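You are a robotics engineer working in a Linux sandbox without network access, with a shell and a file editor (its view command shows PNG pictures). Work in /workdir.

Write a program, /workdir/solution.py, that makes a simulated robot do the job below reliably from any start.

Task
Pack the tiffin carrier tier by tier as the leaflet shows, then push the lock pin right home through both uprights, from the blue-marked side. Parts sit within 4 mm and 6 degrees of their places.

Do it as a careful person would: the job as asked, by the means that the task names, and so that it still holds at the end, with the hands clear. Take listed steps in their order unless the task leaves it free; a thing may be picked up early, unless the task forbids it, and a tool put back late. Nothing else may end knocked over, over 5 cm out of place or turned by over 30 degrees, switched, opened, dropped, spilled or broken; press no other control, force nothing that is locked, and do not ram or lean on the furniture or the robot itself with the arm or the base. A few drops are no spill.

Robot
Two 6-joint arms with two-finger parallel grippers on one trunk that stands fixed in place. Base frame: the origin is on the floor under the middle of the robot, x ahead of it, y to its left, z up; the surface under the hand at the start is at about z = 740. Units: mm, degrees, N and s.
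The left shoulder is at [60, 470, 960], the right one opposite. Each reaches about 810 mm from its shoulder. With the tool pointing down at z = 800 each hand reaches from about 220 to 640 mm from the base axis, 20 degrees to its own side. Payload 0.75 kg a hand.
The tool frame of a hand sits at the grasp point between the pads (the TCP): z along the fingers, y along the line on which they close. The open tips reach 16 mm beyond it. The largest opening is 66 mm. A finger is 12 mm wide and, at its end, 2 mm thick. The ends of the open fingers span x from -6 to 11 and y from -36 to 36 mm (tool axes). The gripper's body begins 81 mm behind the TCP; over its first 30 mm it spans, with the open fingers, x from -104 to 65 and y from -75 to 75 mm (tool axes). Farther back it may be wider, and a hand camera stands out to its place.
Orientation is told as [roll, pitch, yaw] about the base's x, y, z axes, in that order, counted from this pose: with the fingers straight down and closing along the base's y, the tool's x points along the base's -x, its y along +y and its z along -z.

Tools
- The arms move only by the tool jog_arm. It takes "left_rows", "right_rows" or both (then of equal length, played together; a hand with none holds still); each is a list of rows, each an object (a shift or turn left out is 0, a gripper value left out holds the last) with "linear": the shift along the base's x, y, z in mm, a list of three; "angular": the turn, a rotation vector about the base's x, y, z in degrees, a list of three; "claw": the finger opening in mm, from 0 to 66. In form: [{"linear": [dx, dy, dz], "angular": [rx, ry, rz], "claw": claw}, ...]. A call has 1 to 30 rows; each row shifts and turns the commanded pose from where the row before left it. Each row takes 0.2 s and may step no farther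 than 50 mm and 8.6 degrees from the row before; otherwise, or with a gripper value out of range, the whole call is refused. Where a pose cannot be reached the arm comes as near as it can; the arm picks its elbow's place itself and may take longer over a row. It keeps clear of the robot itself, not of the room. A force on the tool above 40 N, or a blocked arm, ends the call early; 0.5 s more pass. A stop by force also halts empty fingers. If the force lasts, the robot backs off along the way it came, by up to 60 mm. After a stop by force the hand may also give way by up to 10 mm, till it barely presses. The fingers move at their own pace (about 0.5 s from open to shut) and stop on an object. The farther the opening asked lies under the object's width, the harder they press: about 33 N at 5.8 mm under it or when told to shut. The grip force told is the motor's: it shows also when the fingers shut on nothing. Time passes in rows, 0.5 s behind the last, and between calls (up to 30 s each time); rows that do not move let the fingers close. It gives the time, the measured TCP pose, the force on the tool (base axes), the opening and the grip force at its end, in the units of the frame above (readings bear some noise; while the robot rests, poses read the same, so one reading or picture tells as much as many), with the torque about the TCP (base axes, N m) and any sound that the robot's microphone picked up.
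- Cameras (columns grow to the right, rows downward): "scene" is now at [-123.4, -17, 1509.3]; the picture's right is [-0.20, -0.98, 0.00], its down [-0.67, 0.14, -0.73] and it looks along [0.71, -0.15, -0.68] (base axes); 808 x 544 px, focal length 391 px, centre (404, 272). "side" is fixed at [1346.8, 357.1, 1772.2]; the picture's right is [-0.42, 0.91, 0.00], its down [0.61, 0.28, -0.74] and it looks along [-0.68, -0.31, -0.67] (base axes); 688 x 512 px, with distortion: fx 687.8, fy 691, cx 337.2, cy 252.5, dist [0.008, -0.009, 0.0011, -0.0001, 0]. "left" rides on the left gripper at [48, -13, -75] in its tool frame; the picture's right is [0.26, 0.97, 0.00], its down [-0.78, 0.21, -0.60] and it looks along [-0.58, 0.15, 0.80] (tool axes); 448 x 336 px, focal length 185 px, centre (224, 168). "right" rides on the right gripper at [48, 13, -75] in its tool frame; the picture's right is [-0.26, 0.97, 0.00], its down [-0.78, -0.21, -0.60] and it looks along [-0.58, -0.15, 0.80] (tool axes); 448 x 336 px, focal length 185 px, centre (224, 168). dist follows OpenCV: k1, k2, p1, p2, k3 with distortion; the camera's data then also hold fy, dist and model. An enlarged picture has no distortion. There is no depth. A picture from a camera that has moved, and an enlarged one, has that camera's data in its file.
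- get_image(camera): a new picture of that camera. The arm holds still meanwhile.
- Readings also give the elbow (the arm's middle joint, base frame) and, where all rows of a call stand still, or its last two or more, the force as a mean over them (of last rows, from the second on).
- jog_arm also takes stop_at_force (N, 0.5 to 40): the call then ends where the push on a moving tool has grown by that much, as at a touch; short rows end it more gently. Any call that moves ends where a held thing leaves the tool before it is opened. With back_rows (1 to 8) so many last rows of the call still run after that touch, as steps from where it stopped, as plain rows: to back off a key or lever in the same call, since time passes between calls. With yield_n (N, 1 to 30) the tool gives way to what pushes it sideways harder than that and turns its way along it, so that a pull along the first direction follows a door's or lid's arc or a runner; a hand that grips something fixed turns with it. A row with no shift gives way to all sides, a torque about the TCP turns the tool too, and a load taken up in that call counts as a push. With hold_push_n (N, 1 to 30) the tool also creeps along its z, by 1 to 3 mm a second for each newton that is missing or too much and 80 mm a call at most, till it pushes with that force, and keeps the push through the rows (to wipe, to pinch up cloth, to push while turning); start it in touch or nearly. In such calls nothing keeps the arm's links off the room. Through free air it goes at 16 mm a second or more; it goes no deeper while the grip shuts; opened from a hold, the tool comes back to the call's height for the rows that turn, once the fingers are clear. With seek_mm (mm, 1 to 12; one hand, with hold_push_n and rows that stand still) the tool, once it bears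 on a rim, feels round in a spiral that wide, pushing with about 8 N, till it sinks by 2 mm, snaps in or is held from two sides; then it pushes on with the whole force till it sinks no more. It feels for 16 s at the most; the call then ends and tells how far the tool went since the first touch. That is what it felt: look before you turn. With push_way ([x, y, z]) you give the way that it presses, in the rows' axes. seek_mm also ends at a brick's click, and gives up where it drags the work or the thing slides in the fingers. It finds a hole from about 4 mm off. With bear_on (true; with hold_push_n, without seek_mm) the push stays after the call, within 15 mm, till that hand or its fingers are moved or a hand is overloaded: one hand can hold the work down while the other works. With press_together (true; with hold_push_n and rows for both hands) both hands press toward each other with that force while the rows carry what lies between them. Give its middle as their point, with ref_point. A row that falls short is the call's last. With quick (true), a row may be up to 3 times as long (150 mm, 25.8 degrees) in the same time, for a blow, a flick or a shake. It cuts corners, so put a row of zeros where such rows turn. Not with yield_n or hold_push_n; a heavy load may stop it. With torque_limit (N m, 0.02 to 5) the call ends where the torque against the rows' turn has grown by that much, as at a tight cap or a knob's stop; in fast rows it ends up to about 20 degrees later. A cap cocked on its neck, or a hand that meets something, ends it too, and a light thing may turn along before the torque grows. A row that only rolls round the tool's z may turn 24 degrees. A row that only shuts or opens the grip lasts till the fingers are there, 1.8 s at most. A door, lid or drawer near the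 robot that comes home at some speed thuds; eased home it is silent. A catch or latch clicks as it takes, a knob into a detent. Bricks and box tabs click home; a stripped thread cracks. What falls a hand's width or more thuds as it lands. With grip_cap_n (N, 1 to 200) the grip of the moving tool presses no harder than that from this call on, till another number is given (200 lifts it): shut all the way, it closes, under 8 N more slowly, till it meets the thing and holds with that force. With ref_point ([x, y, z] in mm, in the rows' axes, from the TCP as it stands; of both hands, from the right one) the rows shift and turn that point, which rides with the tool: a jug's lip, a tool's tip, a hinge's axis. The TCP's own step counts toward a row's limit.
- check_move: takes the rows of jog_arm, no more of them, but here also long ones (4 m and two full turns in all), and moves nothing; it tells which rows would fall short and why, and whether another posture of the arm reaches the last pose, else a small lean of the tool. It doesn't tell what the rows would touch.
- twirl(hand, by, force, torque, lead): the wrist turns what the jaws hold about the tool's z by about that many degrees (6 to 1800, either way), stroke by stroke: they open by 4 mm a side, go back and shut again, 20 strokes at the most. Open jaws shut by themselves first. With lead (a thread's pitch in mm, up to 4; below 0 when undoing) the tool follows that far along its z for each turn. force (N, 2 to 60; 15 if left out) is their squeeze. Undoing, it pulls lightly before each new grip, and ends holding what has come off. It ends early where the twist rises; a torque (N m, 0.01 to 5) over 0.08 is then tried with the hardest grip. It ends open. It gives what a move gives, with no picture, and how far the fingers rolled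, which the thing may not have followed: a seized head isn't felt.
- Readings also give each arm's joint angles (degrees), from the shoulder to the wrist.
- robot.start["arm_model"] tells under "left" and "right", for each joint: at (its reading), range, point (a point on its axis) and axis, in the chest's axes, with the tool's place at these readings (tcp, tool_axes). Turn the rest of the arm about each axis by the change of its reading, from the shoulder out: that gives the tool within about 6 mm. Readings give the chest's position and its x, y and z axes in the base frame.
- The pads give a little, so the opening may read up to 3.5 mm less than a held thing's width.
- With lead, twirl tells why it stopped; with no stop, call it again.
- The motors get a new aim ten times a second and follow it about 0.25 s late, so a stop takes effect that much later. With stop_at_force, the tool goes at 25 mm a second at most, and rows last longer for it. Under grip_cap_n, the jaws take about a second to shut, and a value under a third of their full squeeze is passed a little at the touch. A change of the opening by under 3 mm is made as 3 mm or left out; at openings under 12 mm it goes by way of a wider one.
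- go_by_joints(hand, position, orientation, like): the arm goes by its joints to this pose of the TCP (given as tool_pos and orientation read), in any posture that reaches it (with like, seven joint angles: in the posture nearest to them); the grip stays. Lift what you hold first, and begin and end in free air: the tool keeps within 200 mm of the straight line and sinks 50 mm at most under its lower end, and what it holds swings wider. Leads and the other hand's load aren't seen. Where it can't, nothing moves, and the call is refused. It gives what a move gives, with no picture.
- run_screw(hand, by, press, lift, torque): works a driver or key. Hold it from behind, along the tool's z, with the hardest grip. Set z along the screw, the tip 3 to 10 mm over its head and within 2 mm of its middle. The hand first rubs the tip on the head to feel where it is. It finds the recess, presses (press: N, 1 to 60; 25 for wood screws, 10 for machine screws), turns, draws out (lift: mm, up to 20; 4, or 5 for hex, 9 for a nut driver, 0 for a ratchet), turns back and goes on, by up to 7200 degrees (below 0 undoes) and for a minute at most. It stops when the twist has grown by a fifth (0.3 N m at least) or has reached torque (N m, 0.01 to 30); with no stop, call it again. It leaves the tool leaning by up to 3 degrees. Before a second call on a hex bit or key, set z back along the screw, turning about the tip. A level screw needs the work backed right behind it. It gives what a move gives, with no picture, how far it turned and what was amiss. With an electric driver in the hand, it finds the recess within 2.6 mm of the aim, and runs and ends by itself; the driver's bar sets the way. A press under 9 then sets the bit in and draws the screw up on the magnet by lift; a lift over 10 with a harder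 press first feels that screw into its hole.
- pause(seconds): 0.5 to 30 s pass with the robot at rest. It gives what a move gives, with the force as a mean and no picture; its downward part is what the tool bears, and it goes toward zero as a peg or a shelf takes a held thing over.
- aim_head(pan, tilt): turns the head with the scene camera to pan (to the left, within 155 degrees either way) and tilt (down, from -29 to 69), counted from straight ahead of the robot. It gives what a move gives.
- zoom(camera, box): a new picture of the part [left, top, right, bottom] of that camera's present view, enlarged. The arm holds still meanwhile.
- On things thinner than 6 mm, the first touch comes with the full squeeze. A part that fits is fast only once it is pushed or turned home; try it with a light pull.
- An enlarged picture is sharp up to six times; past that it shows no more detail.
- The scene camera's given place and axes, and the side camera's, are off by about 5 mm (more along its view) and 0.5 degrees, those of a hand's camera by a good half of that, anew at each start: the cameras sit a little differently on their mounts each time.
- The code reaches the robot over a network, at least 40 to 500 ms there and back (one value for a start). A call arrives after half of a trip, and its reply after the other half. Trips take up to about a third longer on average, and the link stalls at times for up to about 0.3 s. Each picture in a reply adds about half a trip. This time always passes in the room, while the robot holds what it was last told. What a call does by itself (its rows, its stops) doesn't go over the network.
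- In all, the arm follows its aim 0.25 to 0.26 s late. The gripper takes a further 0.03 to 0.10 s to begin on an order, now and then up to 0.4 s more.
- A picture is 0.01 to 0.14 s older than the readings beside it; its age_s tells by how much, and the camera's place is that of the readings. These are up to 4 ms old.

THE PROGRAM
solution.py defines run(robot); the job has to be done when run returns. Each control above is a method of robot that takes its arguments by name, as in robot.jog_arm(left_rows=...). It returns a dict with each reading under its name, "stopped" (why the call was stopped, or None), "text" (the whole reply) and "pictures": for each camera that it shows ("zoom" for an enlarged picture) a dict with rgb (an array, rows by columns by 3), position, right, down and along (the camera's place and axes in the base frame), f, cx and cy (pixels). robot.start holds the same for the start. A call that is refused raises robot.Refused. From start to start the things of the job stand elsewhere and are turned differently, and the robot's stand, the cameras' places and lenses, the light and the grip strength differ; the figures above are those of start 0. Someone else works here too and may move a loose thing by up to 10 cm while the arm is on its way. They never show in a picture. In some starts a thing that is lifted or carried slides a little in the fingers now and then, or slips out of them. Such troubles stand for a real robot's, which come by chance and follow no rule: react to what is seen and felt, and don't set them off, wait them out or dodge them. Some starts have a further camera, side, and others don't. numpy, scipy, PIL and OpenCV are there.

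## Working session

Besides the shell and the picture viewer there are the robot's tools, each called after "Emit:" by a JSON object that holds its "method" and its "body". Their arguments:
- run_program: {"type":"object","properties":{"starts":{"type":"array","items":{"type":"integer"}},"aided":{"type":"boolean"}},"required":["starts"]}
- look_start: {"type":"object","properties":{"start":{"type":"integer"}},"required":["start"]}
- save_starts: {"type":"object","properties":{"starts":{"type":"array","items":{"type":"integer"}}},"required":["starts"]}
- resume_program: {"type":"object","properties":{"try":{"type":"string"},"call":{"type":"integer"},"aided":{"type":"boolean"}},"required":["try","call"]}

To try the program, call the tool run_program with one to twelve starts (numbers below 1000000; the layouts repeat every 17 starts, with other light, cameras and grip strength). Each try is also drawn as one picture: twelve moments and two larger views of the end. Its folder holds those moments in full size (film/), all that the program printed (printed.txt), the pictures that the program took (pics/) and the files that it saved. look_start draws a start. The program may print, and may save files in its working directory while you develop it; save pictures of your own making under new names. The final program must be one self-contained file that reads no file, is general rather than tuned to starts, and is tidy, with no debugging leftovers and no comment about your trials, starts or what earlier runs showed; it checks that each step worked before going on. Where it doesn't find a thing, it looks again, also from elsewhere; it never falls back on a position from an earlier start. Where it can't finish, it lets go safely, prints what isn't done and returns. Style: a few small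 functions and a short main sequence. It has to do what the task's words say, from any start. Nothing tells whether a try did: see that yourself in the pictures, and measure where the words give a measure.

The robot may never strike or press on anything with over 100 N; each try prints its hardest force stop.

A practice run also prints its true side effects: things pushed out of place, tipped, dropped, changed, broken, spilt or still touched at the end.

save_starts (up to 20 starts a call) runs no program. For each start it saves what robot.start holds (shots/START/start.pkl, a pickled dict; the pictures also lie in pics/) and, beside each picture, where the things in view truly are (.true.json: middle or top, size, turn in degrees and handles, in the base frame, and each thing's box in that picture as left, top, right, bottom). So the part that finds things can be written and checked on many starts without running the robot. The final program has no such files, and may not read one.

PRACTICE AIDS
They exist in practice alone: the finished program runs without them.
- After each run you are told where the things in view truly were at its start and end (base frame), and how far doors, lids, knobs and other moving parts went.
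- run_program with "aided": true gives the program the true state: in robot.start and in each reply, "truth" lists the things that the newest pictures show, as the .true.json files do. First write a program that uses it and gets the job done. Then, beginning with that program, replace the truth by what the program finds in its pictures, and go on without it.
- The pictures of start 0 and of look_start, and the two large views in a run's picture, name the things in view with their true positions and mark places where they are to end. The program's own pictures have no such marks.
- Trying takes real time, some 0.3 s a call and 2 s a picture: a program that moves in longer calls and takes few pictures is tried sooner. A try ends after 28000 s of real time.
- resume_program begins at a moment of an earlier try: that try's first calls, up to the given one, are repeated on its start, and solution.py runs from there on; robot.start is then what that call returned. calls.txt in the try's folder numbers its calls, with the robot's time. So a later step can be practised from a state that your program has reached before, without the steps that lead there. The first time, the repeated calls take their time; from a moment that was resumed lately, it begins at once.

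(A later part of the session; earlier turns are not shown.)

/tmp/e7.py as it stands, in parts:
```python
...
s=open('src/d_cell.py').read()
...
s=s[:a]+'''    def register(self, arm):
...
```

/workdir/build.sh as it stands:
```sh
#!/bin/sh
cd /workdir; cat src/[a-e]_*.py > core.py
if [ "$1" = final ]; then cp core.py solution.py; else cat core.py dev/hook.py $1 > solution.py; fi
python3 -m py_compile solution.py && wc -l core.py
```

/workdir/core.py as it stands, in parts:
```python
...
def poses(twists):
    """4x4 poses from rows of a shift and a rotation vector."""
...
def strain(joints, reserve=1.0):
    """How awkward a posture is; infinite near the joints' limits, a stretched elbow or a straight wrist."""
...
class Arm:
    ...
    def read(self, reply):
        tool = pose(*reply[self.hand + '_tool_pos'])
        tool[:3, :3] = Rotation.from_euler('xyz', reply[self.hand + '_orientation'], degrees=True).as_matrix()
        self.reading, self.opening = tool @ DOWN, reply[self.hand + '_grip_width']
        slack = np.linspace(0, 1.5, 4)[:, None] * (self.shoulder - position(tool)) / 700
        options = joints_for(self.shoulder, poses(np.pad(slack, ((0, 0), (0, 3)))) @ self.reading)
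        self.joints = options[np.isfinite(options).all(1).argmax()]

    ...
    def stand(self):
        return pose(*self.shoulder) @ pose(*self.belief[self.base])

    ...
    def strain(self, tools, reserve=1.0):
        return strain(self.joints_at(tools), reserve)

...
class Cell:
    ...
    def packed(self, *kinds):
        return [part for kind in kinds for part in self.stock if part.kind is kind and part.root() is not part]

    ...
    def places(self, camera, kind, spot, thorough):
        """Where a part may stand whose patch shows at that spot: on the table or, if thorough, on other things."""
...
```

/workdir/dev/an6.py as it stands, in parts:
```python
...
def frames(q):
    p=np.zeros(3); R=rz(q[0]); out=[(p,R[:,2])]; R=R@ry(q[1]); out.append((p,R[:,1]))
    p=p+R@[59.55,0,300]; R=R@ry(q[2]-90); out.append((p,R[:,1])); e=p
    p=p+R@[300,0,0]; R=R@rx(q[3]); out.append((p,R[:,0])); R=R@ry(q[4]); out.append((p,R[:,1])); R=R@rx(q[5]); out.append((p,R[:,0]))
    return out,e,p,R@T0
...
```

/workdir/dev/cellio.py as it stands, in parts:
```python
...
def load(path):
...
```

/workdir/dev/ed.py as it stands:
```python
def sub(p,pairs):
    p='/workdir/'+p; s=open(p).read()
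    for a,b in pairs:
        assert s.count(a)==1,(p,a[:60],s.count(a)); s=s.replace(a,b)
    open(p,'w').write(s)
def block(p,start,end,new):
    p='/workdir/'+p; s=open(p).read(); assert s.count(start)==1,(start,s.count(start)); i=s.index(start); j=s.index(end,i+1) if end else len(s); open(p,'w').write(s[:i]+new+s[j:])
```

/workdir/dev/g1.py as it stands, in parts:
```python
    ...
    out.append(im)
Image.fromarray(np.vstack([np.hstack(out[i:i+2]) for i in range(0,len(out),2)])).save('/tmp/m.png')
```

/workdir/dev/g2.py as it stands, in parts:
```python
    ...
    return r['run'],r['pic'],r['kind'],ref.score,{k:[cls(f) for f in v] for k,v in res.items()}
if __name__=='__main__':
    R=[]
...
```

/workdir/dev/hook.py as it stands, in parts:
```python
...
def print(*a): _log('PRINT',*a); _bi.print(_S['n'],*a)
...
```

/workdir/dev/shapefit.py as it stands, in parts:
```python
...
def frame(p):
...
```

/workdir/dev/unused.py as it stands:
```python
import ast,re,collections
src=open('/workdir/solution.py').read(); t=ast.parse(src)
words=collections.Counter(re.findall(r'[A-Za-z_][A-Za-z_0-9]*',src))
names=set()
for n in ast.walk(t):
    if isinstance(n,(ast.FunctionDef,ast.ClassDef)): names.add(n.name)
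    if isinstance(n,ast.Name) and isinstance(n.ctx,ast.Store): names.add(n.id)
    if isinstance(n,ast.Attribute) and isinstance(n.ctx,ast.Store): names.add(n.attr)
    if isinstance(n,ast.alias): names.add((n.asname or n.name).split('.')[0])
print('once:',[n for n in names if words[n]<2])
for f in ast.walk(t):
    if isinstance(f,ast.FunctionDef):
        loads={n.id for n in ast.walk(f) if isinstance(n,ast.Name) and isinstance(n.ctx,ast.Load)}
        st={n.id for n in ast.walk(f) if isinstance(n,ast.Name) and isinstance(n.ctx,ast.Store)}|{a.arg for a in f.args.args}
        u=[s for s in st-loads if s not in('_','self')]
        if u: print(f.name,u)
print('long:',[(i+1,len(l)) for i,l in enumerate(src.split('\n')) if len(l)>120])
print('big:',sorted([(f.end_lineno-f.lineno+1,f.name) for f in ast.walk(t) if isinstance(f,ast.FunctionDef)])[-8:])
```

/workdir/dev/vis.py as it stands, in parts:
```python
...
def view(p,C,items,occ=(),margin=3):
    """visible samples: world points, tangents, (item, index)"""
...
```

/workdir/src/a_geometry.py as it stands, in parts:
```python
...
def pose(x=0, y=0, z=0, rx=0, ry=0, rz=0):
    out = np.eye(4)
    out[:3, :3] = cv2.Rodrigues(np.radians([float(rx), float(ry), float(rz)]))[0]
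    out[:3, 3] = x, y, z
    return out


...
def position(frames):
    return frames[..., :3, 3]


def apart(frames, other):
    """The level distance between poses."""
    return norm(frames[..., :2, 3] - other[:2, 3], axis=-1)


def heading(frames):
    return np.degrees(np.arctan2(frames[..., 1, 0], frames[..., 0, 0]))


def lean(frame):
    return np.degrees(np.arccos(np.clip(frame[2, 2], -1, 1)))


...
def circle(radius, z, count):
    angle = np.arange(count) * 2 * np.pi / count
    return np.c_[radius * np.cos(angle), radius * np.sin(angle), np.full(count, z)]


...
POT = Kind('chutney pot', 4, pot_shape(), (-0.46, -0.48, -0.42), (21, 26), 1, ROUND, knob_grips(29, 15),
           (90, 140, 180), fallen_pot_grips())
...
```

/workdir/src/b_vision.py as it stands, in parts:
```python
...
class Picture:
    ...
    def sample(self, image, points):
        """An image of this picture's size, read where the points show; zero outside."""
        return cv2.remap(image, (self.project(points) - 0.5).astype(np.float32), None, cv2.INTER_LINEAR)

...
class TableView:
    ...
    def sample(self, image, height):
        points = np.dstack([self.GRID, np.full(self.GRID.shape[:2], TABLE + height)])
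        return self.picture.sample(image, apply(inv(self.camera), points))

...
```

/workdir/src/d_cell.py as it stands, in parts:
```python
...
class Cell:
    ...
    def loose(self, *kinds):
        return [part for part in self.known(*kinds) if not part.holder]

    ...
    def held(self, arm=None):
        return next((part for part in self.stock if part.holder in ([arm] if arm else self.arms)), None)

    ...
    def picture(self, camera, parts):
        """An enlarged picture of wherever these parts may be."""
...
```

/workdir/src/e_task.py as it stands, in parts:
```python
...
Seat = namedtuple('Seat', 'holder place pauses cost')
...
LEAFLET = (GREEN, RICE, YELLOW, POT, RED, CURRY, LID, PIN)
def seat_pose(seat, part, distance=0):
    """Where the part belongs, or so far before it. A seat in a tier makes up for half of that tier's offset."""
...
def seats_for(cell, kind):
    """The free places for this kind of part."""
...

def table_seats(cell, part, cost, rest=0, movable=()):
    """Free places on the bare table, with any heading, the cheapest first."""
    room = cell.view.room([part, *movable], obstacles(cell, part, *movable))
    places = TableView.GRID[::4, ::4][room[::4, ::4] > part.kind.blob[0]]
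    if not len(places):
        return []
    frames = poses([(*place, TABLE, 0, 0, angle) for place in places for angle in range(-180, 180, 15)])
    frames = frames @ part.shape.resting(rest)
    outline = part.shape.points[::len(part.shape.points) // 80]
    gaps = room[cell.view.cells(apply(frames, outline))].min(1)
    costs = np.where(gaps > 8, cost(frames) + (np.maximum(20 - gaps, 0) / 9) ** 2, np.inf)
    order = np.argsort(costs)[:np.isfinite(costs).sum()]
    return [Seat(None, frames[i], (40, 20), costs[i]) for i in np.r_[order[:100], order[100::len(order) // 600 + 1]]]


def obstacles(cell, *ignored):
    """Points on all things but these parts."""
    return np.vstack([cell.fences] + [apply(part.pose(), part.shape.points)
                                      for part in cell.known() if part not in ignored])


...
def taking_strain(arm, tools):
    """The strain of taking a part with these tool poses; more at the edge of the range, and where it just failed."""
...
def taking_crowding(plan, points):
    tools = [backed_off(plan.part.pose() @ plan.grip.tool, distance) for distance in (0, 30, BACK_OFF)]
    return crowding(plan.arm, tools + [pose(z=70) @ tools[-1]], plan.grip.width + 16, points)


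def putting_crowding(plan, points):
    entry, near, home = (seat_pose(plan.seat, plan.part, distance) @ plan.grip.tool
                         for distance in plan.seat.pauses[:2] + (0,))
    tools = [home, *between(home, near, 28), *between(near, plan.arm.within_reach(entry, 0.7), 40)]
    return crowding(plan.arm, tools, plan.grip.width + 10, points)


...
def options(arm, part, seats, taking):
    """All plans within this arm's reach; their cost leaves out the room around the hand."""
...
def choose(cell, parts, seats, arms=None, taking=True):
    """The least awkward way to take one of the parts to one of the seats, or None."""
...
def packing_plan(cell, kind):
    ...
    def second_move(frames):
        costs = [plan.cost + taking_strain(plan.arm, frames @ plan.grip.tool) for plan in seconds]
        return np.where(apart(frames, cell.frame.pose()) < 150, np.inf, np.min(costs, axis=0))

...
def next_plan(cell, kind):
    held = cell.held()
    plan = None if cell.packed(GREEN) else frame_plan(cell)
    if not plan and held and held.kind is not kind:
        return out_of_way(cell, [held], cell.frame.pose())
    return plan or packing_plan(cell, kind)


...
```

```bash
cd /workdir && grep -l "cell0\|cell%" dev/*.py; awk '$1>=545 && $1<=700' runs/046_start165/log.txt | grep -E "PLAN|PRINT|find" | cut -c1-200; grep -E "PLAN" runs/046_start165/log.txt | head -22 | cut -c1-200; grep -c "no way to pack" runs/0[34]*_start*/printed.txt | grep -v ":0"
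```

```text
dev/hook.py
dev/right.py
dev/strange.py
548  916    find scene chutney pot [ 648.  -112.8  745. ] x1 True sc 0.72 0.72 0.72 n 138 d [ 11.7 -10.3  -6.9 -15.8   0.1  -0. ] err [-4.4  6.2  3.3] h-0.0 l0.0/0
548  916 PLAN None cpu 3
548  916 PRINT Looking again: there is no way to pack the chutney pot
556  916    find scene chutney pot [ 648.  -112.9  745. ] x1 True sc 0.73 0.73 0.73 n 138 d [ 9.7 -1.4 -9.3 -0.   0.   0. ] err [-4.3  6.2  3.2] h-0.0 l0.0/0
556  916 PLAN None cpu 3
556  916 PRINT Looking again: there is no way to pack the chutney pot
564  916    find scene chutney pot [ 648.  -112.8  745. ] x1 True sc 0.72 0.72 0.72 n 138 d [10.6 -1.6 -8.5 -0.   0.1  0. ] err [-4.4  6.2  3.3] h-0.0 l0.0/0
564  916 PLAN ('22.0', 'chutney pot', 'right', 'lean 42', 15, array([ 657.6, -113.8,  743.3]), array([526.,  54., 740.]), '-15', 'table 13.1') cpu 3
577  988 PLAN None cpu 3
579  995 PRINT Looking again: the right arm was stopped: stopped in row 5 (right hand): the held thing left the tool; the commanded pose is now the measured one
589 1006    find scene chutney pot [ 648.1 -118.   745. ] x1 True sc 0.69 0.69 0.69 n 138 d [11.7 -1.3 -9.8 -0.   0.   0. ] err [-4.3  6.6  3.1] h-0.0 l0.0/0
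589 1006 PLAN None cpu 3
589 1006 PRINT Looking again: there is no way to pack the chutney pot
597 1006    find scene chutney pot [ 648.8 -118.2  745. ] x1 True sc 0.72 0.72 0.72 n 138 d [14.  -1.2 -9.7 -0.1  0.   0. ] err [-4.3  6.6  3.1] h-0.0 l0.0/0
597 1006 PLAN ('11.1', 'chutney pot', 'right', 'lean 47', 15, array([ 657.7, -118.4,  743.1]), array([526.,  78., 740.]), '60', 'table 2.8') cpu 2
610 1048 PLAN None cpu 5
624 1074 PRINT Looking again: there is no way to pack the chutney pot
634 1085 PLAN ('5.3', 'chutney pot', 'left', 'lean 24', 15, array([552.3,  30.7, 740. ]), array([317.5,  37.1, 793. ]), '-60', 'in') cpu 3
646 1115 PLAN ('3.1', 'chutney pot', 'left', 'lean 25', 15, array([549.9,  30.1, 761.5]), array([317.5,  37.1, 793. ]), '-60', 'in') cpu 0
673 1154 PLAN ('0.4', 'red tier', 'left', 'lean 0', 2, array([583.9, 484.2, 748.2]), array([346.4,  54.5, 830. ]), '-105', 'in') cpu 0
685 1181 PLAN ('0.0', 'red tier', 'left', 'lean 1', 2, array([581.2, 482.4, 766.5]), array([346.4,  54.5, 830. ]), '-105', 'in') cpu 0
 89  132 PLAN ('0.7', 'rice box', 'left', 'lean 12', 15, array([419.3, -20.7, 747.2]), array([491.6, 219.3, 740. ]), '30', 'table 0.2') cpu 2
101  166 PLAN ('0.3', 'rice box', 'left', 'lean 16', 15, array([416.6, -21. , 769.6]), array([491.6, 219.3, 740. ]), '30', 'table 0.2') cpu 1
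133  202 PLAN ('10.8', 'frame', 'left', 'lean 15', 3, array([548.4, 119.7, 740. ]), array([346.,  54., 740.]), '-105', 'table 10.0') cpu 1
144  230 PLAN ('10.1', 'frame', 'left', 'lean 15', 3, array([538.7, 122.9, 752.7]), array([346.,  54., 740.]), '-105', 'table 10.1') cpu 0
175  266 PLAN ('0.1', 'green tier', 'left', 'lean 0', 2, array([385. , 303. , 747.9]), array([346.5,  54.9, 744. ]), '75', 'in') cpu 1
186  297 PLAN ('0.0', 'green tier', 'left', 'lean 1', 2, array([380.5, 300.9, 771.2]), array([346.5,  54.8, 744. ]), '75', 'in') cpu 0
207  331 PLAN ('1.8', 'rice box', 'left', 'lean 12', 15, array([494.5, 220.5, 741.1]), array([321.8,  61.2, 750. ]), '75', 'in') cpu 1
220  358 PLAN ('1.2', 'rice box', 'left', 'lean 12', 15, array([493.6, 219.7, 764.1]), array([321.8,  61.2, 750. ]), '75', 'in') cpu 0
248  400 PLAN ('6.5', 'rice box', 'right', 'lean 35', 15, array([ 632.2, -300.4,  747.1]), array([502.8,  63. , 740. ]), '15', 'table 2.6') cpu 2
264  441 PLAN ('3.3', 'rice box', 'right', 'lean 35', 15, array([ 630.1, -301. ,  769. ]), array([502.8,  51. , 740. ]), '15', 'table 3.0') cpu 2
293  474 PLAN ('3.0', 'rice box', 'left', 'lean 12', 15, array([503.3,  51.4, 740.8]), array([372.5,  47.8, 750. ]), '-105', 'in') cpu 0
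306  505 PLAN ('1.7', 'rice box', 'left', 'lean 14', 15, array([501.5,  55.1, 763.4]), array([372.5,  47.8, 750. ]), '-105', 'in') cpu 0
331  545 PLAN ('0.1', 'yellow tier', 'left', 'lean 0', 2, array([391.3, 552.1, 748.4]), array([346.7,  54.6, 787. ]), '-105', 'in') cpu 0
342  570 PLAN ('0.0', 'yellow tier', 'left', 'lean 1', 2, array([391.4, 554.1, 772.6]), array([346.7,  54.6, 787. ]), '-105', 'in') cpu 0
361  605 PLAN ('4.2', 'chutney pot', 'left', 'lean 24', 15, array([416.1, 124.2, 739.7]), array([364. ,  24.9, 793. ]), '60', 'in') cpu 7
374  641 PLAN ('2.0', 'chutney pot', 'left', 'lean 25', 15, array([412.6, 125.6, 931.4]), array([364. ,  24.9, 793. ]), '60', 'in') cpu 0
393  669 PLAN ('4.2', 'chutney pot', 'right', 'lean 24', 15, array([ 428.4, -130. ,  746.2]), array([376.3,  71.3, 793. ]), '0', 'in') cpu 4
409  711 PLAN ('1.2', 'chutney pot', 'right', 'lean 23', 15, array([ 423.4, -132.9,  770.7]), array([376.3,  71.3, 793. ]), '0', 'in') cpu 0
430  744 PLAN ('6.0', 'chutney pot', 'right', 'lean 24', 15, array([ 429.1, -202.4,  745.9]), array([329.8,  83.4, 793. ]), '45', 'in') cpu 8
443  778 PLAN ('4.7', 'chutney pot', 'right', 'lean 24', 15, array([ 426.5, -200.2,  772.3]), array([329.8,  83.4, 793. ]), '45', 'in') cpu 0
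470  815 PLAN ('19.9', 'chutney pot', 'right', 'lean 51', 15, array([ 453.6, -383.9,  740.6]), array([298., 198., 740.]), '-60', 'table 4.0') cpu 4
487  846 PLAN ('15.6', 'chutney pot', 'right', 'lean 42', 15, array([ 524.7, -374.5,  743.3]), array([514.,  66., 740.]), '90', 'table 3.1') cpu 4
runs/034_start103/printed.txt:9
runs/041_start116/printed.txt:10
runs/046_start148/printed.txt:1
runs/046_start165/printed.txt:8
```

```bash
cd /workdir && head -30 dev/right.py; ls dev | tr '\n' ' '; ls runs/046_start165/cell*.pkl runs/046_start148/cell*.pkl | xargs -n1 basename | tr '\n' ' '; grep -E "PLAN|PRINT" runs/046_start148/log.txt | awk '$1>=440 && $1<=600' | cut -c1-200
```

```text
def _first(cell, picture):
    import glob
    best = None
    for f in glob.glob('/workdir/runs/%s/cell*.pkl' % _STAGE):
        rgb, fo, cen, cam, _ = _pk.load(open(f, 'rb'))['view']
        d = abs(rgb - picture.rgb).mean()
        if not best or d < best[0]:
            best = d, TableView(Picture(dict(rgb=rgb, f=fo, cx=cen[0], cy=cen[1])), cell.head.pose(), [])
    return best[1]


_STAGE = '024_*'


def _run(robot):
    cell = Cell(robot)
    for arm in cell.arms:
        park(cell, arm)
    picture = cell.head.overview()
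    for kind in KINDS:
        if not kind.falls:
            cell.find_all(cell.head, picture, kind)
    cell.first_view = _first(cell, picture)
    for kind in (CURRY, RICE, POT):
        cell.find_all(cell.head, picture, kind)
    for k in range(24):
        try:
            if cell.stale:
acc.py an1.py an2.py an3.py an4.py an5.py an6.py an7.py an8.py ba.py ba2.py base.py blobb.py cellio.py cellplan.py check.py col.py col2.py drift.py e1.py e2.py e3.py e4.py e5.py e6.py e7.py ed.py f1.py fake.py far.py far2.py feat.py findb.py findv.py fing.py first.py first2.py g1.py g2.py g3.py g4.py hook.py jumps.py lay.py lid2.py lid3.py m1.py moved.py pin.py pin2.py pin3.py plot.py r1.py r2.py r3.py r4.py rep.py right.py room.py s.sh scale.py scores.py servo.py shapefit.py slide.py strange.py stretch.py sum.py t1.py topple.py unused.py vis.py cell0023.pkl cell0058.pkl cell0089.pkl cell0133.pkl cell0144.pkl cell0163.pkl cell0174.pkl cell0205.pkl cell0278.pkl cell0322.pkl cell0490.pkl cell0502.pkl cell0527.pkl cell0564.pkl cell0023.pkl cell0058.pkl cell0089.pkl cell0133.pkl cell0144.pkl cell0175.pkl cell0248.pkl cell0293.pkl cell0430.pkl cell0470.pkl cell0487.pkl cell0499.pkl cell0524.pkl cell0532.pkl cell0540.pkl cell0548.pkl cell0556.pkl cell0564.pkl cell0577.pkl cell0589.pkl cell0597.pkl cell0610.pkl cell0634.pkl cell0783.pkl 442  734 PLAN ('2.9', 'chutney pot', 'right', 'lean 25', 15, array([ 428.7, -132.2,  772.6]), array([329.7,  70.3, 793. ]), '91', 'in') cpu 0
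461  762 PLAN ('4.3', 'chutney pot', 'right', 'lean 24', 15, array([ 429.9, -204.4,  746.2]), array([376.1,  58.6, 793. ]), '-29', 'in') cpu 2
473  788 PLAN ('2.0', 'chutney pot', 'right', 'lean 24', 15, array([ 425.7, -202.3,  773.4]), array([376.1,  58.6, 793. ]), '-29', 'in') cpu 0
490  813 PLAN ('13.8', 'chutney pot', 'right', 'lean 0', 15, array([ 454.4, -386.2,  740.4]), array([ 310., -114.,  740.]), '75', 'table 13.8') cpu 4
502  840 PLAN None cpu 3
517  866 PRINT Looking again: there is no way to pack the chutney pot
527  876 PLAN ('11.9', 'chutney pot', 'left', 'lean 35', 15, array([ 306.8, -178.1,  739.6]), array([318.1,  24. , 793. ]), '46', 'in') cpu 5
539  906 PLAN ('3.2', 'chutney pot', 'left', 'lean 35', 15, array([ 305.6, -174.1,  759.9]), array([562., 162., 740.]), '-150', 'table 2.7') cpu 3
564  942 PLAN ('2.5', 'chutney pot', 'left', 'lean 12', 15, array([564.8, 163.9, 740.1]), array([318.2,  24. , 793. ]), '106', 'in') cpu 0
575  965 PLAN ('2.7', 'chutney pot', 'left', 'lean 12', 15, array([562.9, 165.1, 759.9]), array([318.2,  24. , 793. ]), '106', 'in') cpu 0
594  993 PLAN ('0.4', 'red tier', 'left', 'lean 0', 2, array([586.6, 482.2, 748. ]), array([347.2,  41.6, 830. ]), '-105', 'in') cpu 0
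```

```bash
cd /workdir && cat dev/cellio.py dev/cellplan.py; echo ----; cat dev/lay.py | head -70
```

```text
import sys,pickle,json,glob; sys.path.insert(0,'/workdir')
from core import *
import core
np.set_printoptions(precision=1,suppress=True,linewidth=200)
class R:
    def get_image(s,camera): return s.start
def load(path):
    st=pickle.load(open(path,'rb'))
    r=R(); r.start=pickle.load(open('/workdir/shots/0/start.pkl','rb'))
    c=object.__new__(Cell); c.robot=r; c.belief=Belief(); c.arms=[Arm(h,r,c.belief) for h in('left','right')]
    for a,(j,o,b) in zip(c.arms,st['arms']):
        a.joints,a.opening=j,o
        for k,v in zip(a.keys(),b): c.belief[k][:]=v
    c.stock=[Part(k,c.belief) for k in KINDS for _ in range(k.count)]; c.frame=c.stock[0]; c.fences=st['fences']; c.stale=False
    for p,(k,T,h,m) in zip(c.stock,st['stock']):
        p.moves=m
        if k: p.set(T,1,None if h is None else c.arms[h=='right'] if isinstance(h,str) else c.stock[h])
    rgb,f,cen,cam,out=st['view']
    c.view=TableView(Picture(dict(rgb=rgb,f=f,cx=cen[0],cy=cen[1])),cam,[])
    c.view.outlines={c.stock[i]:np.unpackbits(o)[:rgb.shape[0]*rgb.shape[1]].reshape(rgb.shape[:2]) for i,o in out.items()}
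    return c
import sys,glob; sys.path.insert(0,'/workdir'); sys.path.insert(0,'/workdir/dev')
----
import json,glob,numpy as np,cv2
ims=[]
col={'green tier':(0,160,0),'yellow tier':(0,200,220),'red tier':(0,0,220),'tiffin lid':(120,120,120),'rice box':(200,200,200),'curry box':(0,128,255),'chutney pot':(0,220,100),'lock pin':(255,0,0),'tiffin frame':(0,0,0)}
for s in range(17):
    th={}
    for f in sorted(glob.glob('shots/%d/pics/*.true.json'%s)):
        d=json.load(open(f)); d=d if isinstance(d,list) else d.get('things',d)
        for t in d: th[(t['name'],tuple(t['centre']))]=t
    im=np.full((230,460,3),255,np.uint8); P=lambda x,y:(int((690-y)/3),int((840-x)/3))
    for t in th.values():
        x,y,z=t['centre']; a=np.radians(t['yaw']); n=t['name']; R=np.array([[np.cos(a),-np.sin(a)],[np.sin(a),np.cos(a)]])
        if n in('green tier','yellow tier','red tier','tiffin lid','tiffin frame','chutney pot'):
            cv2.circle(im,P(x,y),7 if 'pot' in n else 20,col[n],2)
            if n=='tiffin frame': cv2.arrowedLine(im,P(x,y),P(*(R@(70,0)+(x,y))),(255,0,0),2)
        else:
            w,h=t['size'][:2]; 
            if 'pin' in n: w,h=182,20
            cv2.polylines(im,[np.array([P(*(R@(i*w/2,j*h/2)+(x,y))) for i,j in((1,1),(1,-1),(-1,-1),(-1,1))])],True,col.get(n,(180,130,180)),1+('board' not in n))
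    cv2.circle(im,P(60,470),180,(200,200,255),1); cv2.circle(im,P(60,-470),180,(255,200,200),1)
    cv2.line(im,P(230,690),P(230,-690),(0,0,0),1); cv2.putText(im,str(s),(3,16),0,.6,(0,0,0),2); cv2.rectangle(im,(0,0),(459,229),(0,0,0))
    ims.append(im)
ims+=[ims[0]*0]*3
cv2.imwrite('pics/m.png',np.vstack([np.hstack(ims[i:i+4]) for i in range(0,20,4)]))
```

```bash
cd /workdir && cat > dev/plan1.py <<'EOF'
import sys; sys.path.insert(0,'/workdir/dev')
from cellio import *
import collections
def draw(c,part,name,marks=()):
    room=c.view.room([part],obstacles(c,part))
    im=c.view.sample(c.view.picture.rgb,0); im=np.clip(im/np.percentile(im,97),0,1)*255
    im[room>part.kind.blob[0]+8]=im[room>part.kind.blob[0]+8]*.6+np.array([0,0,100])
    im=np.ascontiguousarray(cv2.resize(im[::-1,::-1].astype(np.uint8),None,fx=2,fy=2)); P=lambda x,y:(int((690-y)/1.5),int((960-x)/1.5))
    for a in c.arms:
        for r in (550,650): cv2.circle(im,P(*a.shoulder[:2]),int(r/1.5),(255,255,255),1)
    for p in obstacles(c)[::2]: cv2.circle(im,P(*p[:2]),0,(255,0,0),1)
    for (x,y),col in marks: cv2.circle(im,P(x,y),2,col,-1)
    return im
if __name__=='__main__':
    ims=[]
    for f in ('046_start165/cell0499','046_start165/cell0524','046_start165/cell0610','046_start148/cell0502'):
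        c=load('runs/%s.pkl'%f); part=c.held() or c.loose(POT)[0]; part.held_width=15
        seats=seats_for(c,POT); seconds=list(filter(None,(choose(c,[part],seats,[arm],taking=False) for arm in c.arms)))
        def second_move(frames):
            costs=[plan.cost+taking_strain(plan.arm,frames@plan.grip.tool) for plan in seconds]
            return np.where(apart(frames,c.frame.pose())<150,np.inf,np.min(costs,axis=0))
        ts=table_seats(c,part,second_move); arm=c.arms[1]
        op=options(arm,part,ts,True); print(f,len(ts),'options',len(op),[(round(180-lean(p.grip.tool)),p.arm.hand) for p in seconds])
        pts=obstacles(c,part); op.sort(key=lambda p:p.cost)
        for p in op[:5]: print('  %.1f'%p.cost,position(p.seat.place),round(heading(p.seat.place)),'crowd put',putting_crowding(p,pts),'take',None if part.holder else taking_crowding(p,pts))
        ims.append(draw(c,part,f,[(position(s.place)[:2],(255,255,0)) for s in ts]+[(position(p.seat.place)[:2],(255,0,255)) for p in op])[130:])
    cv2.imwrite('/tmp/m.png',np.vstack([np.hstack(ims[:2]),np.hstack(ims[2:])])[...,::-1])
EOF
python3 dev/plan1.py
```

```text
046_start165/cell0499 683 options 1 [(12, 'left')]
  6.6 [298. 210. 740.] 90 crowd put inf take None
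046_start165/cell0524 676 options 0 [(12, 'left')]
046_start165/cell0610 668 options 6 [(12, 'left')]
  2.8 [514.  78. 740.] 45 crowd put inf take None
  3.0 [514.  78. 740.] 60 crowd put inf take None
  3.0 [310. 210. 740.] 75 crowd put inf take None
  4.1 [514.  78. 740.] 30 crowd put inf take None
  5.4 [538.  66. 740.] 45 crowd put 0.19978145 take None
046_start148/cell0502 648 options 0 [(12, 'left')]
```

View /tmp/m.png

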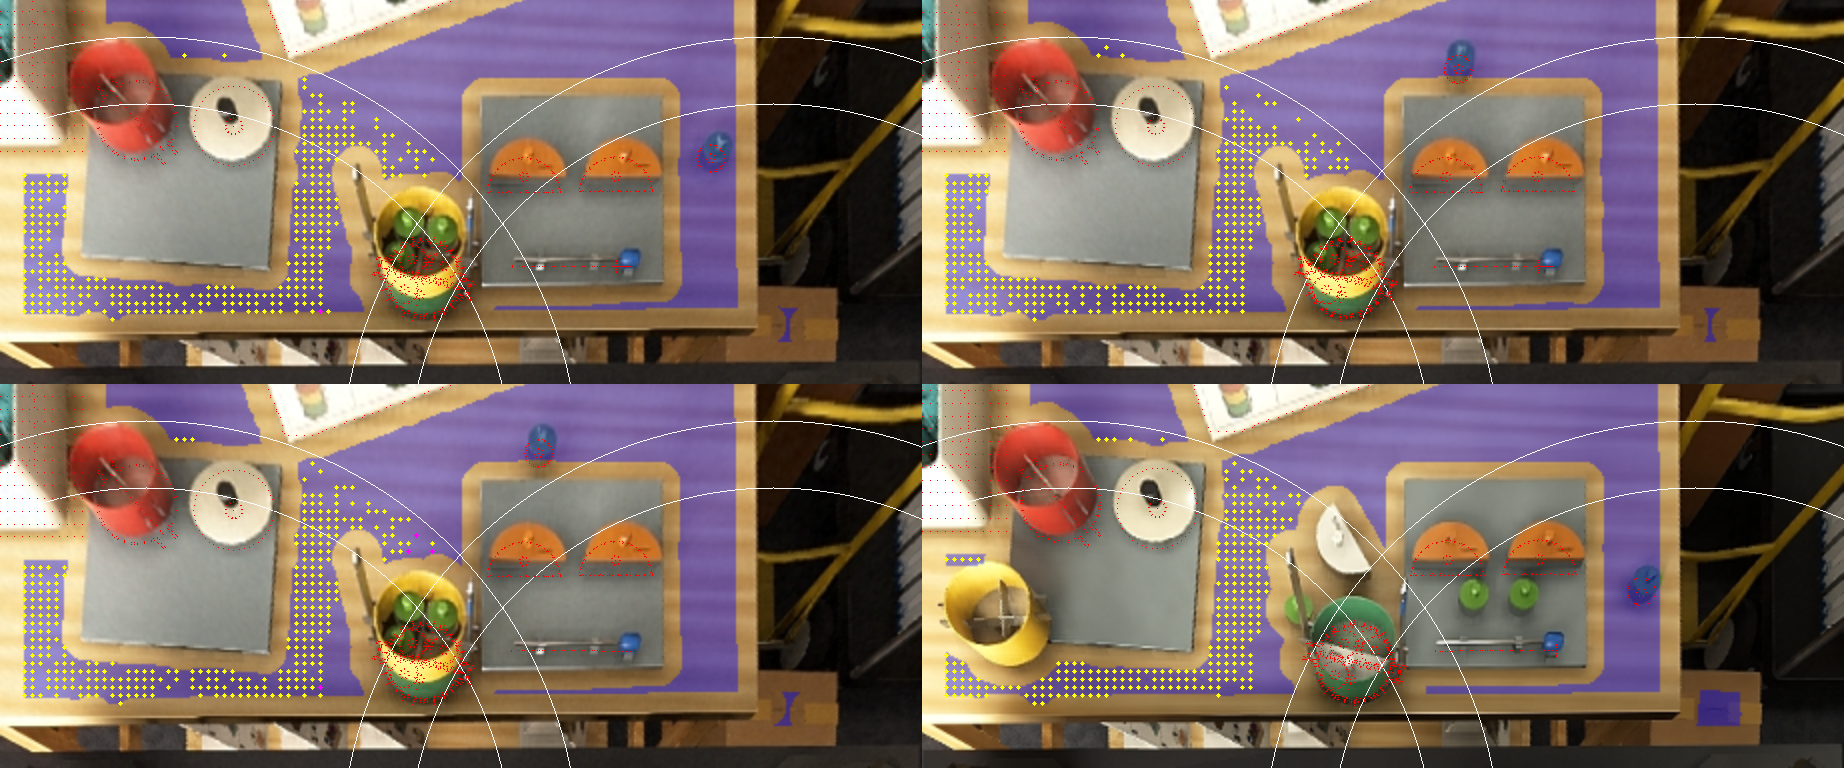

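```bash
cd /workdir && cp -r src bak/src_046 && cp core.py /tmp/core_old.py && cat > /tmp/e4.py <<'EOF'
import sys; sys.path.insert(0,'dev')
from ed import sub
sub('src/e_task.py',[
('''def table_seats(cell, part, cost, rest=0, movable=()):
    """Free places on the bare table, with any heading, the cheapest first."""
''','''def stretch(arm, frames):
    """A rough cost for reaching these places."""
    distance = apart(frames, arm.stand())
    return np.where(distance < 760, (np.maximum(distance - 500, 0) / 55) ** 2, np.inf)


def carrying_strain(cell, part, frames):
    """About how hard it is to get the part to these poses."""
    if part.holder:
        return part.holder.strain(frames @ inv(part.pose()) @ part.holder.pose(), reserve=0.4)
    return np.min([stretch(arm, part.pose()) + stretch(arm, frames) for arm in cell.arms], axis=0)


def table_seats(cell, part, cost, rest=0, movable=()):
    """A choice of free places on the bare table, with any heading, the cheapest first."""
'''),
('''    order = np.argsort(costs)[:np.isfinite(costs).sum()]
    return [Seat(None, frames[i], (40, 20), costs[i]) for i in np.r_[order[:100], order[100::len(order) // 600 + 1]]]
''','''    totals = costs + carrying_strain(cell, part, frames)
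    choice = np.argsort(totals)[np.unique(np.geomspace(1, max(np.isfinite(totals).sum(), 1), 1000).astype(int)) - 1]
    return [Seat(None, frames[i], (40, 20), costs[i]) for i in sorted(choice, key=costs.item) if totals[i] < np.inf]
'''),
('''        costs = [plan.cost + taking_strain(plan.arm, frames @ plan.grip.tool) for plan in seconds]
''','''        costs = [plan.cost + np.minimum(taking_strain(plan.arm, frames @ plan.grip.tool), 6 + stretch(plan.arm, frames))
                 for plan in seconds]
'''),
])
EOF
python3 /tmp/e4.py && ./build.sh final && python3 dev/unused.py && cat > dev/plan2.py <<'EOF'
import sys,time,importlib.util,re
which=sys.argv[1]
spec=importlib.util.spec_from_file_location('core','/tmp/core_old.py' if which=='old' else '/workdir/core.py'); m=importlib.util.module_from_spec(spec); sys.modules['core']=m; spec.loader.exec_module(m)
sys.path.insert(0,'/workdir/dev')
from cellio import *
res={}
for d in sorted(sum([glob.glob('runs/%s'%a) for a in sys.argv[2:]],[])):
    L=open(d+'/log.txt').read().split('\n')
    for l in L:
        if ' PLAN ' not in l or ("'in')" in l): continue
        f='%s/cell%04d.pkl'%(d,int(l.split()[0]))
        if not glob.glob(f) or f in res: continue
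        c=load(f); kind=next(k for k in LEAFLET if len(c.packed(k))<k.count)
        if c.held(): c.held().held_width=c.held().kind.grips[0].width
        if not c.loose(kind) and not c.held(): continue
        t=time.process_time(); p=next_plan(c,kind)
        res[f]=(p and (round(float(p.cost),1),p.part.kind.name,p.arm.hand,round(180-lean(p.grip.tool)),position(seat_pose(p.seat,p.part))[:2].round().tolist(),round(heading(seat_pose(p.seat,p.part))),'in' if p.seat.holder else round(float(p.seat.cost),1)),round(time.process_time()-t),bool(c.held()))
pickle.dump(res,open('/tmp/plans_%s.pkl'%which,'wb'))
EOF
export OMP_NUM_THREADS=1; (python3 dev/plan2.py old '046_start*' '044_start*' & python3 dev/plan2.py new '046_start*' '044_start*'; wait); cat > dev/plan3.py <<'EOF'
import pickle,numpy as np
a,b=(pickle.load(open('/tmp/plans_%s.pkl'%w,'rb')) for w in('old','new'))
print(len(a),'cpu',sum(v[1] for v in a.values()),sum(v[1] for v in b.values()),'max',max(v[1] for v in b.values()))
for f in a:
    x,y=a[f][0],b[f][0]
    if not x or not y or abs(x[0]-y[0])>1.0 or x[1]!=y[1]: print(f[5:-4].replace('_start','/').replace('cell',''),'H'*a[f][2],x,'->',y)
EOF
python3 dev/plan3.py
```

```text
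1842 core.py
once: ['run', '__getitem__']
long: []
big: [(19, 'tier_shape'), (20, 'find'), (20, 'packing_plan'), (20, 'step'), (21, 'frame_plan'), (21, 'line_up'), (21, 'pick'), (22, 'sweep')]
83 cpu 160 163 max 6
044/139/0661  (3.8, 'chutney pot', 'right', 60, [413.0, -260.0], -105, 3.0) -> (2.4, 'chutney pot', 'right', 75, [308.0, 167.0], 165, 1.9)
044/144/0139  (56.0, 'frame', 'left', 15, [370.0, 54.0], -135, 14.5) -> (51.8, 'frame', 'left', 15, [346.0, 54.0], -120, 8.4)
046/133/0091  (48.4, 'frame', 'left', 15, [358.0, 30.0], -15, 45.8) -> (32.0, 'frame', 'left', 30, [346.0, 6.0], -30, 26.8)
046/133/0104 H (60.7, 'frame', 'left', 31, [394.0, -6.0], 0, 60.1) -> (29.7, 'frame', 'left', 31, [346.0, 6.0], -30, 26.8)
046/148/0278  (7.4, 'rice box', 'right', 35, [504.0, 63.0], 30, 3.3) -> (9.9, 'rice box', 'right', 47, [372.0, 35.0], -105, 'in')
046/148/0490  (41.6, 'chutney pot', 'right', 52, [310.0, 198.0], 75, 3.4) -> (13.8, 'chutney pot', 'right', 0, [310.0, -114.0], -75, 13.8)
046/148/0502 H None -> (13.8, 'chutney pot', 'right', 0, [310.0, -114.0], 45, 13.8)
046/165/0487  (18.5, 'chutney pot', 'right', 35, [526.0, 42.0], -90, 13.7) -> (9.9, 'chutney pot', 'right', 35, [514.0, 54.0], -90, 3.8)
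046/165/0499 H None -> (13.2, 'chutney pot', 'right', 42, [514.0, 54.0], 90, 12.8)
046/165/0524  None -> (18.2, 'chutney pot', 'right', 42, [526.0, 66.0], 105, 12.9)
046/165/0532  None -> (18.6, 'chutney pot', 'right', 42, [526.0, 66.0], 15, 12.9)
046/165/0540  None -> (18.6, 'chutney pot', 'right', 42, [526.0, 66.0], 15, 12.9)
046/165/0548  (16.4, 'chutney pot', 'right', 42, [526.0, 54.0], -30, 5.2) -> (11.8, 'chutney pot', 'right', 35, [514.0, 54.0], -15, 5.2)
046/165/0556  (10.5, 'chutney pot', 'right', 35, [514.0, 42.0], 45, 5.3) -> (9.0, 'chutney pot', 'right', 42, [514.0, 54.0], 45, 3.6)
046/165/0564  None -> (11.7, 'chutney pot', 'right', 35, [514.0, 54.0], -15, 5.1)
046/165/0577 H None -> (11.0, 'chutney pot', 'right', 42, [298.0, 198.0], 0, 4.4)
046/165/0589  (10.3, 'chutney pot', 'right', 42, [502.0, 54.0], 30, 4.7) -> (8.8, 'chutney pot', 'right', 42, [514.0, 54.0], 45, 3.5)
046/165/0597  (18.0, 'chutney pot', 'right', 42, [526.0, 42.0], 45, 12.6) -> (9.0, 'chutney pot', 'right', 42, [514.0, 54.0], 45, 3.6)
046/165/0610 H (5.6, 'chutney pot', 'right', 47, [538.0, 66.0], 45, 5.1) -> (3.7, 'chutney pot', 'right', 47, [526.0, 78.0], 60, 2.8)
```

```bash
cd /workdir && cp -r src bak/src_047 && ./build.sh && wc -l core.py solution.py && cat build.sh
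```

```text
1842 core.py
  1842 core.py
  1936 solution.py
  3778 total
#!/bin/sh
cd /workdir; cat src/[a-e]_*.py > core.py
if [ "$1" = final ]; then cp core.py solution.py; else cat core.py dev/hook.py $1 > solution.py; fi
python3 -m py_compile solution.py && wc -l core.py
```

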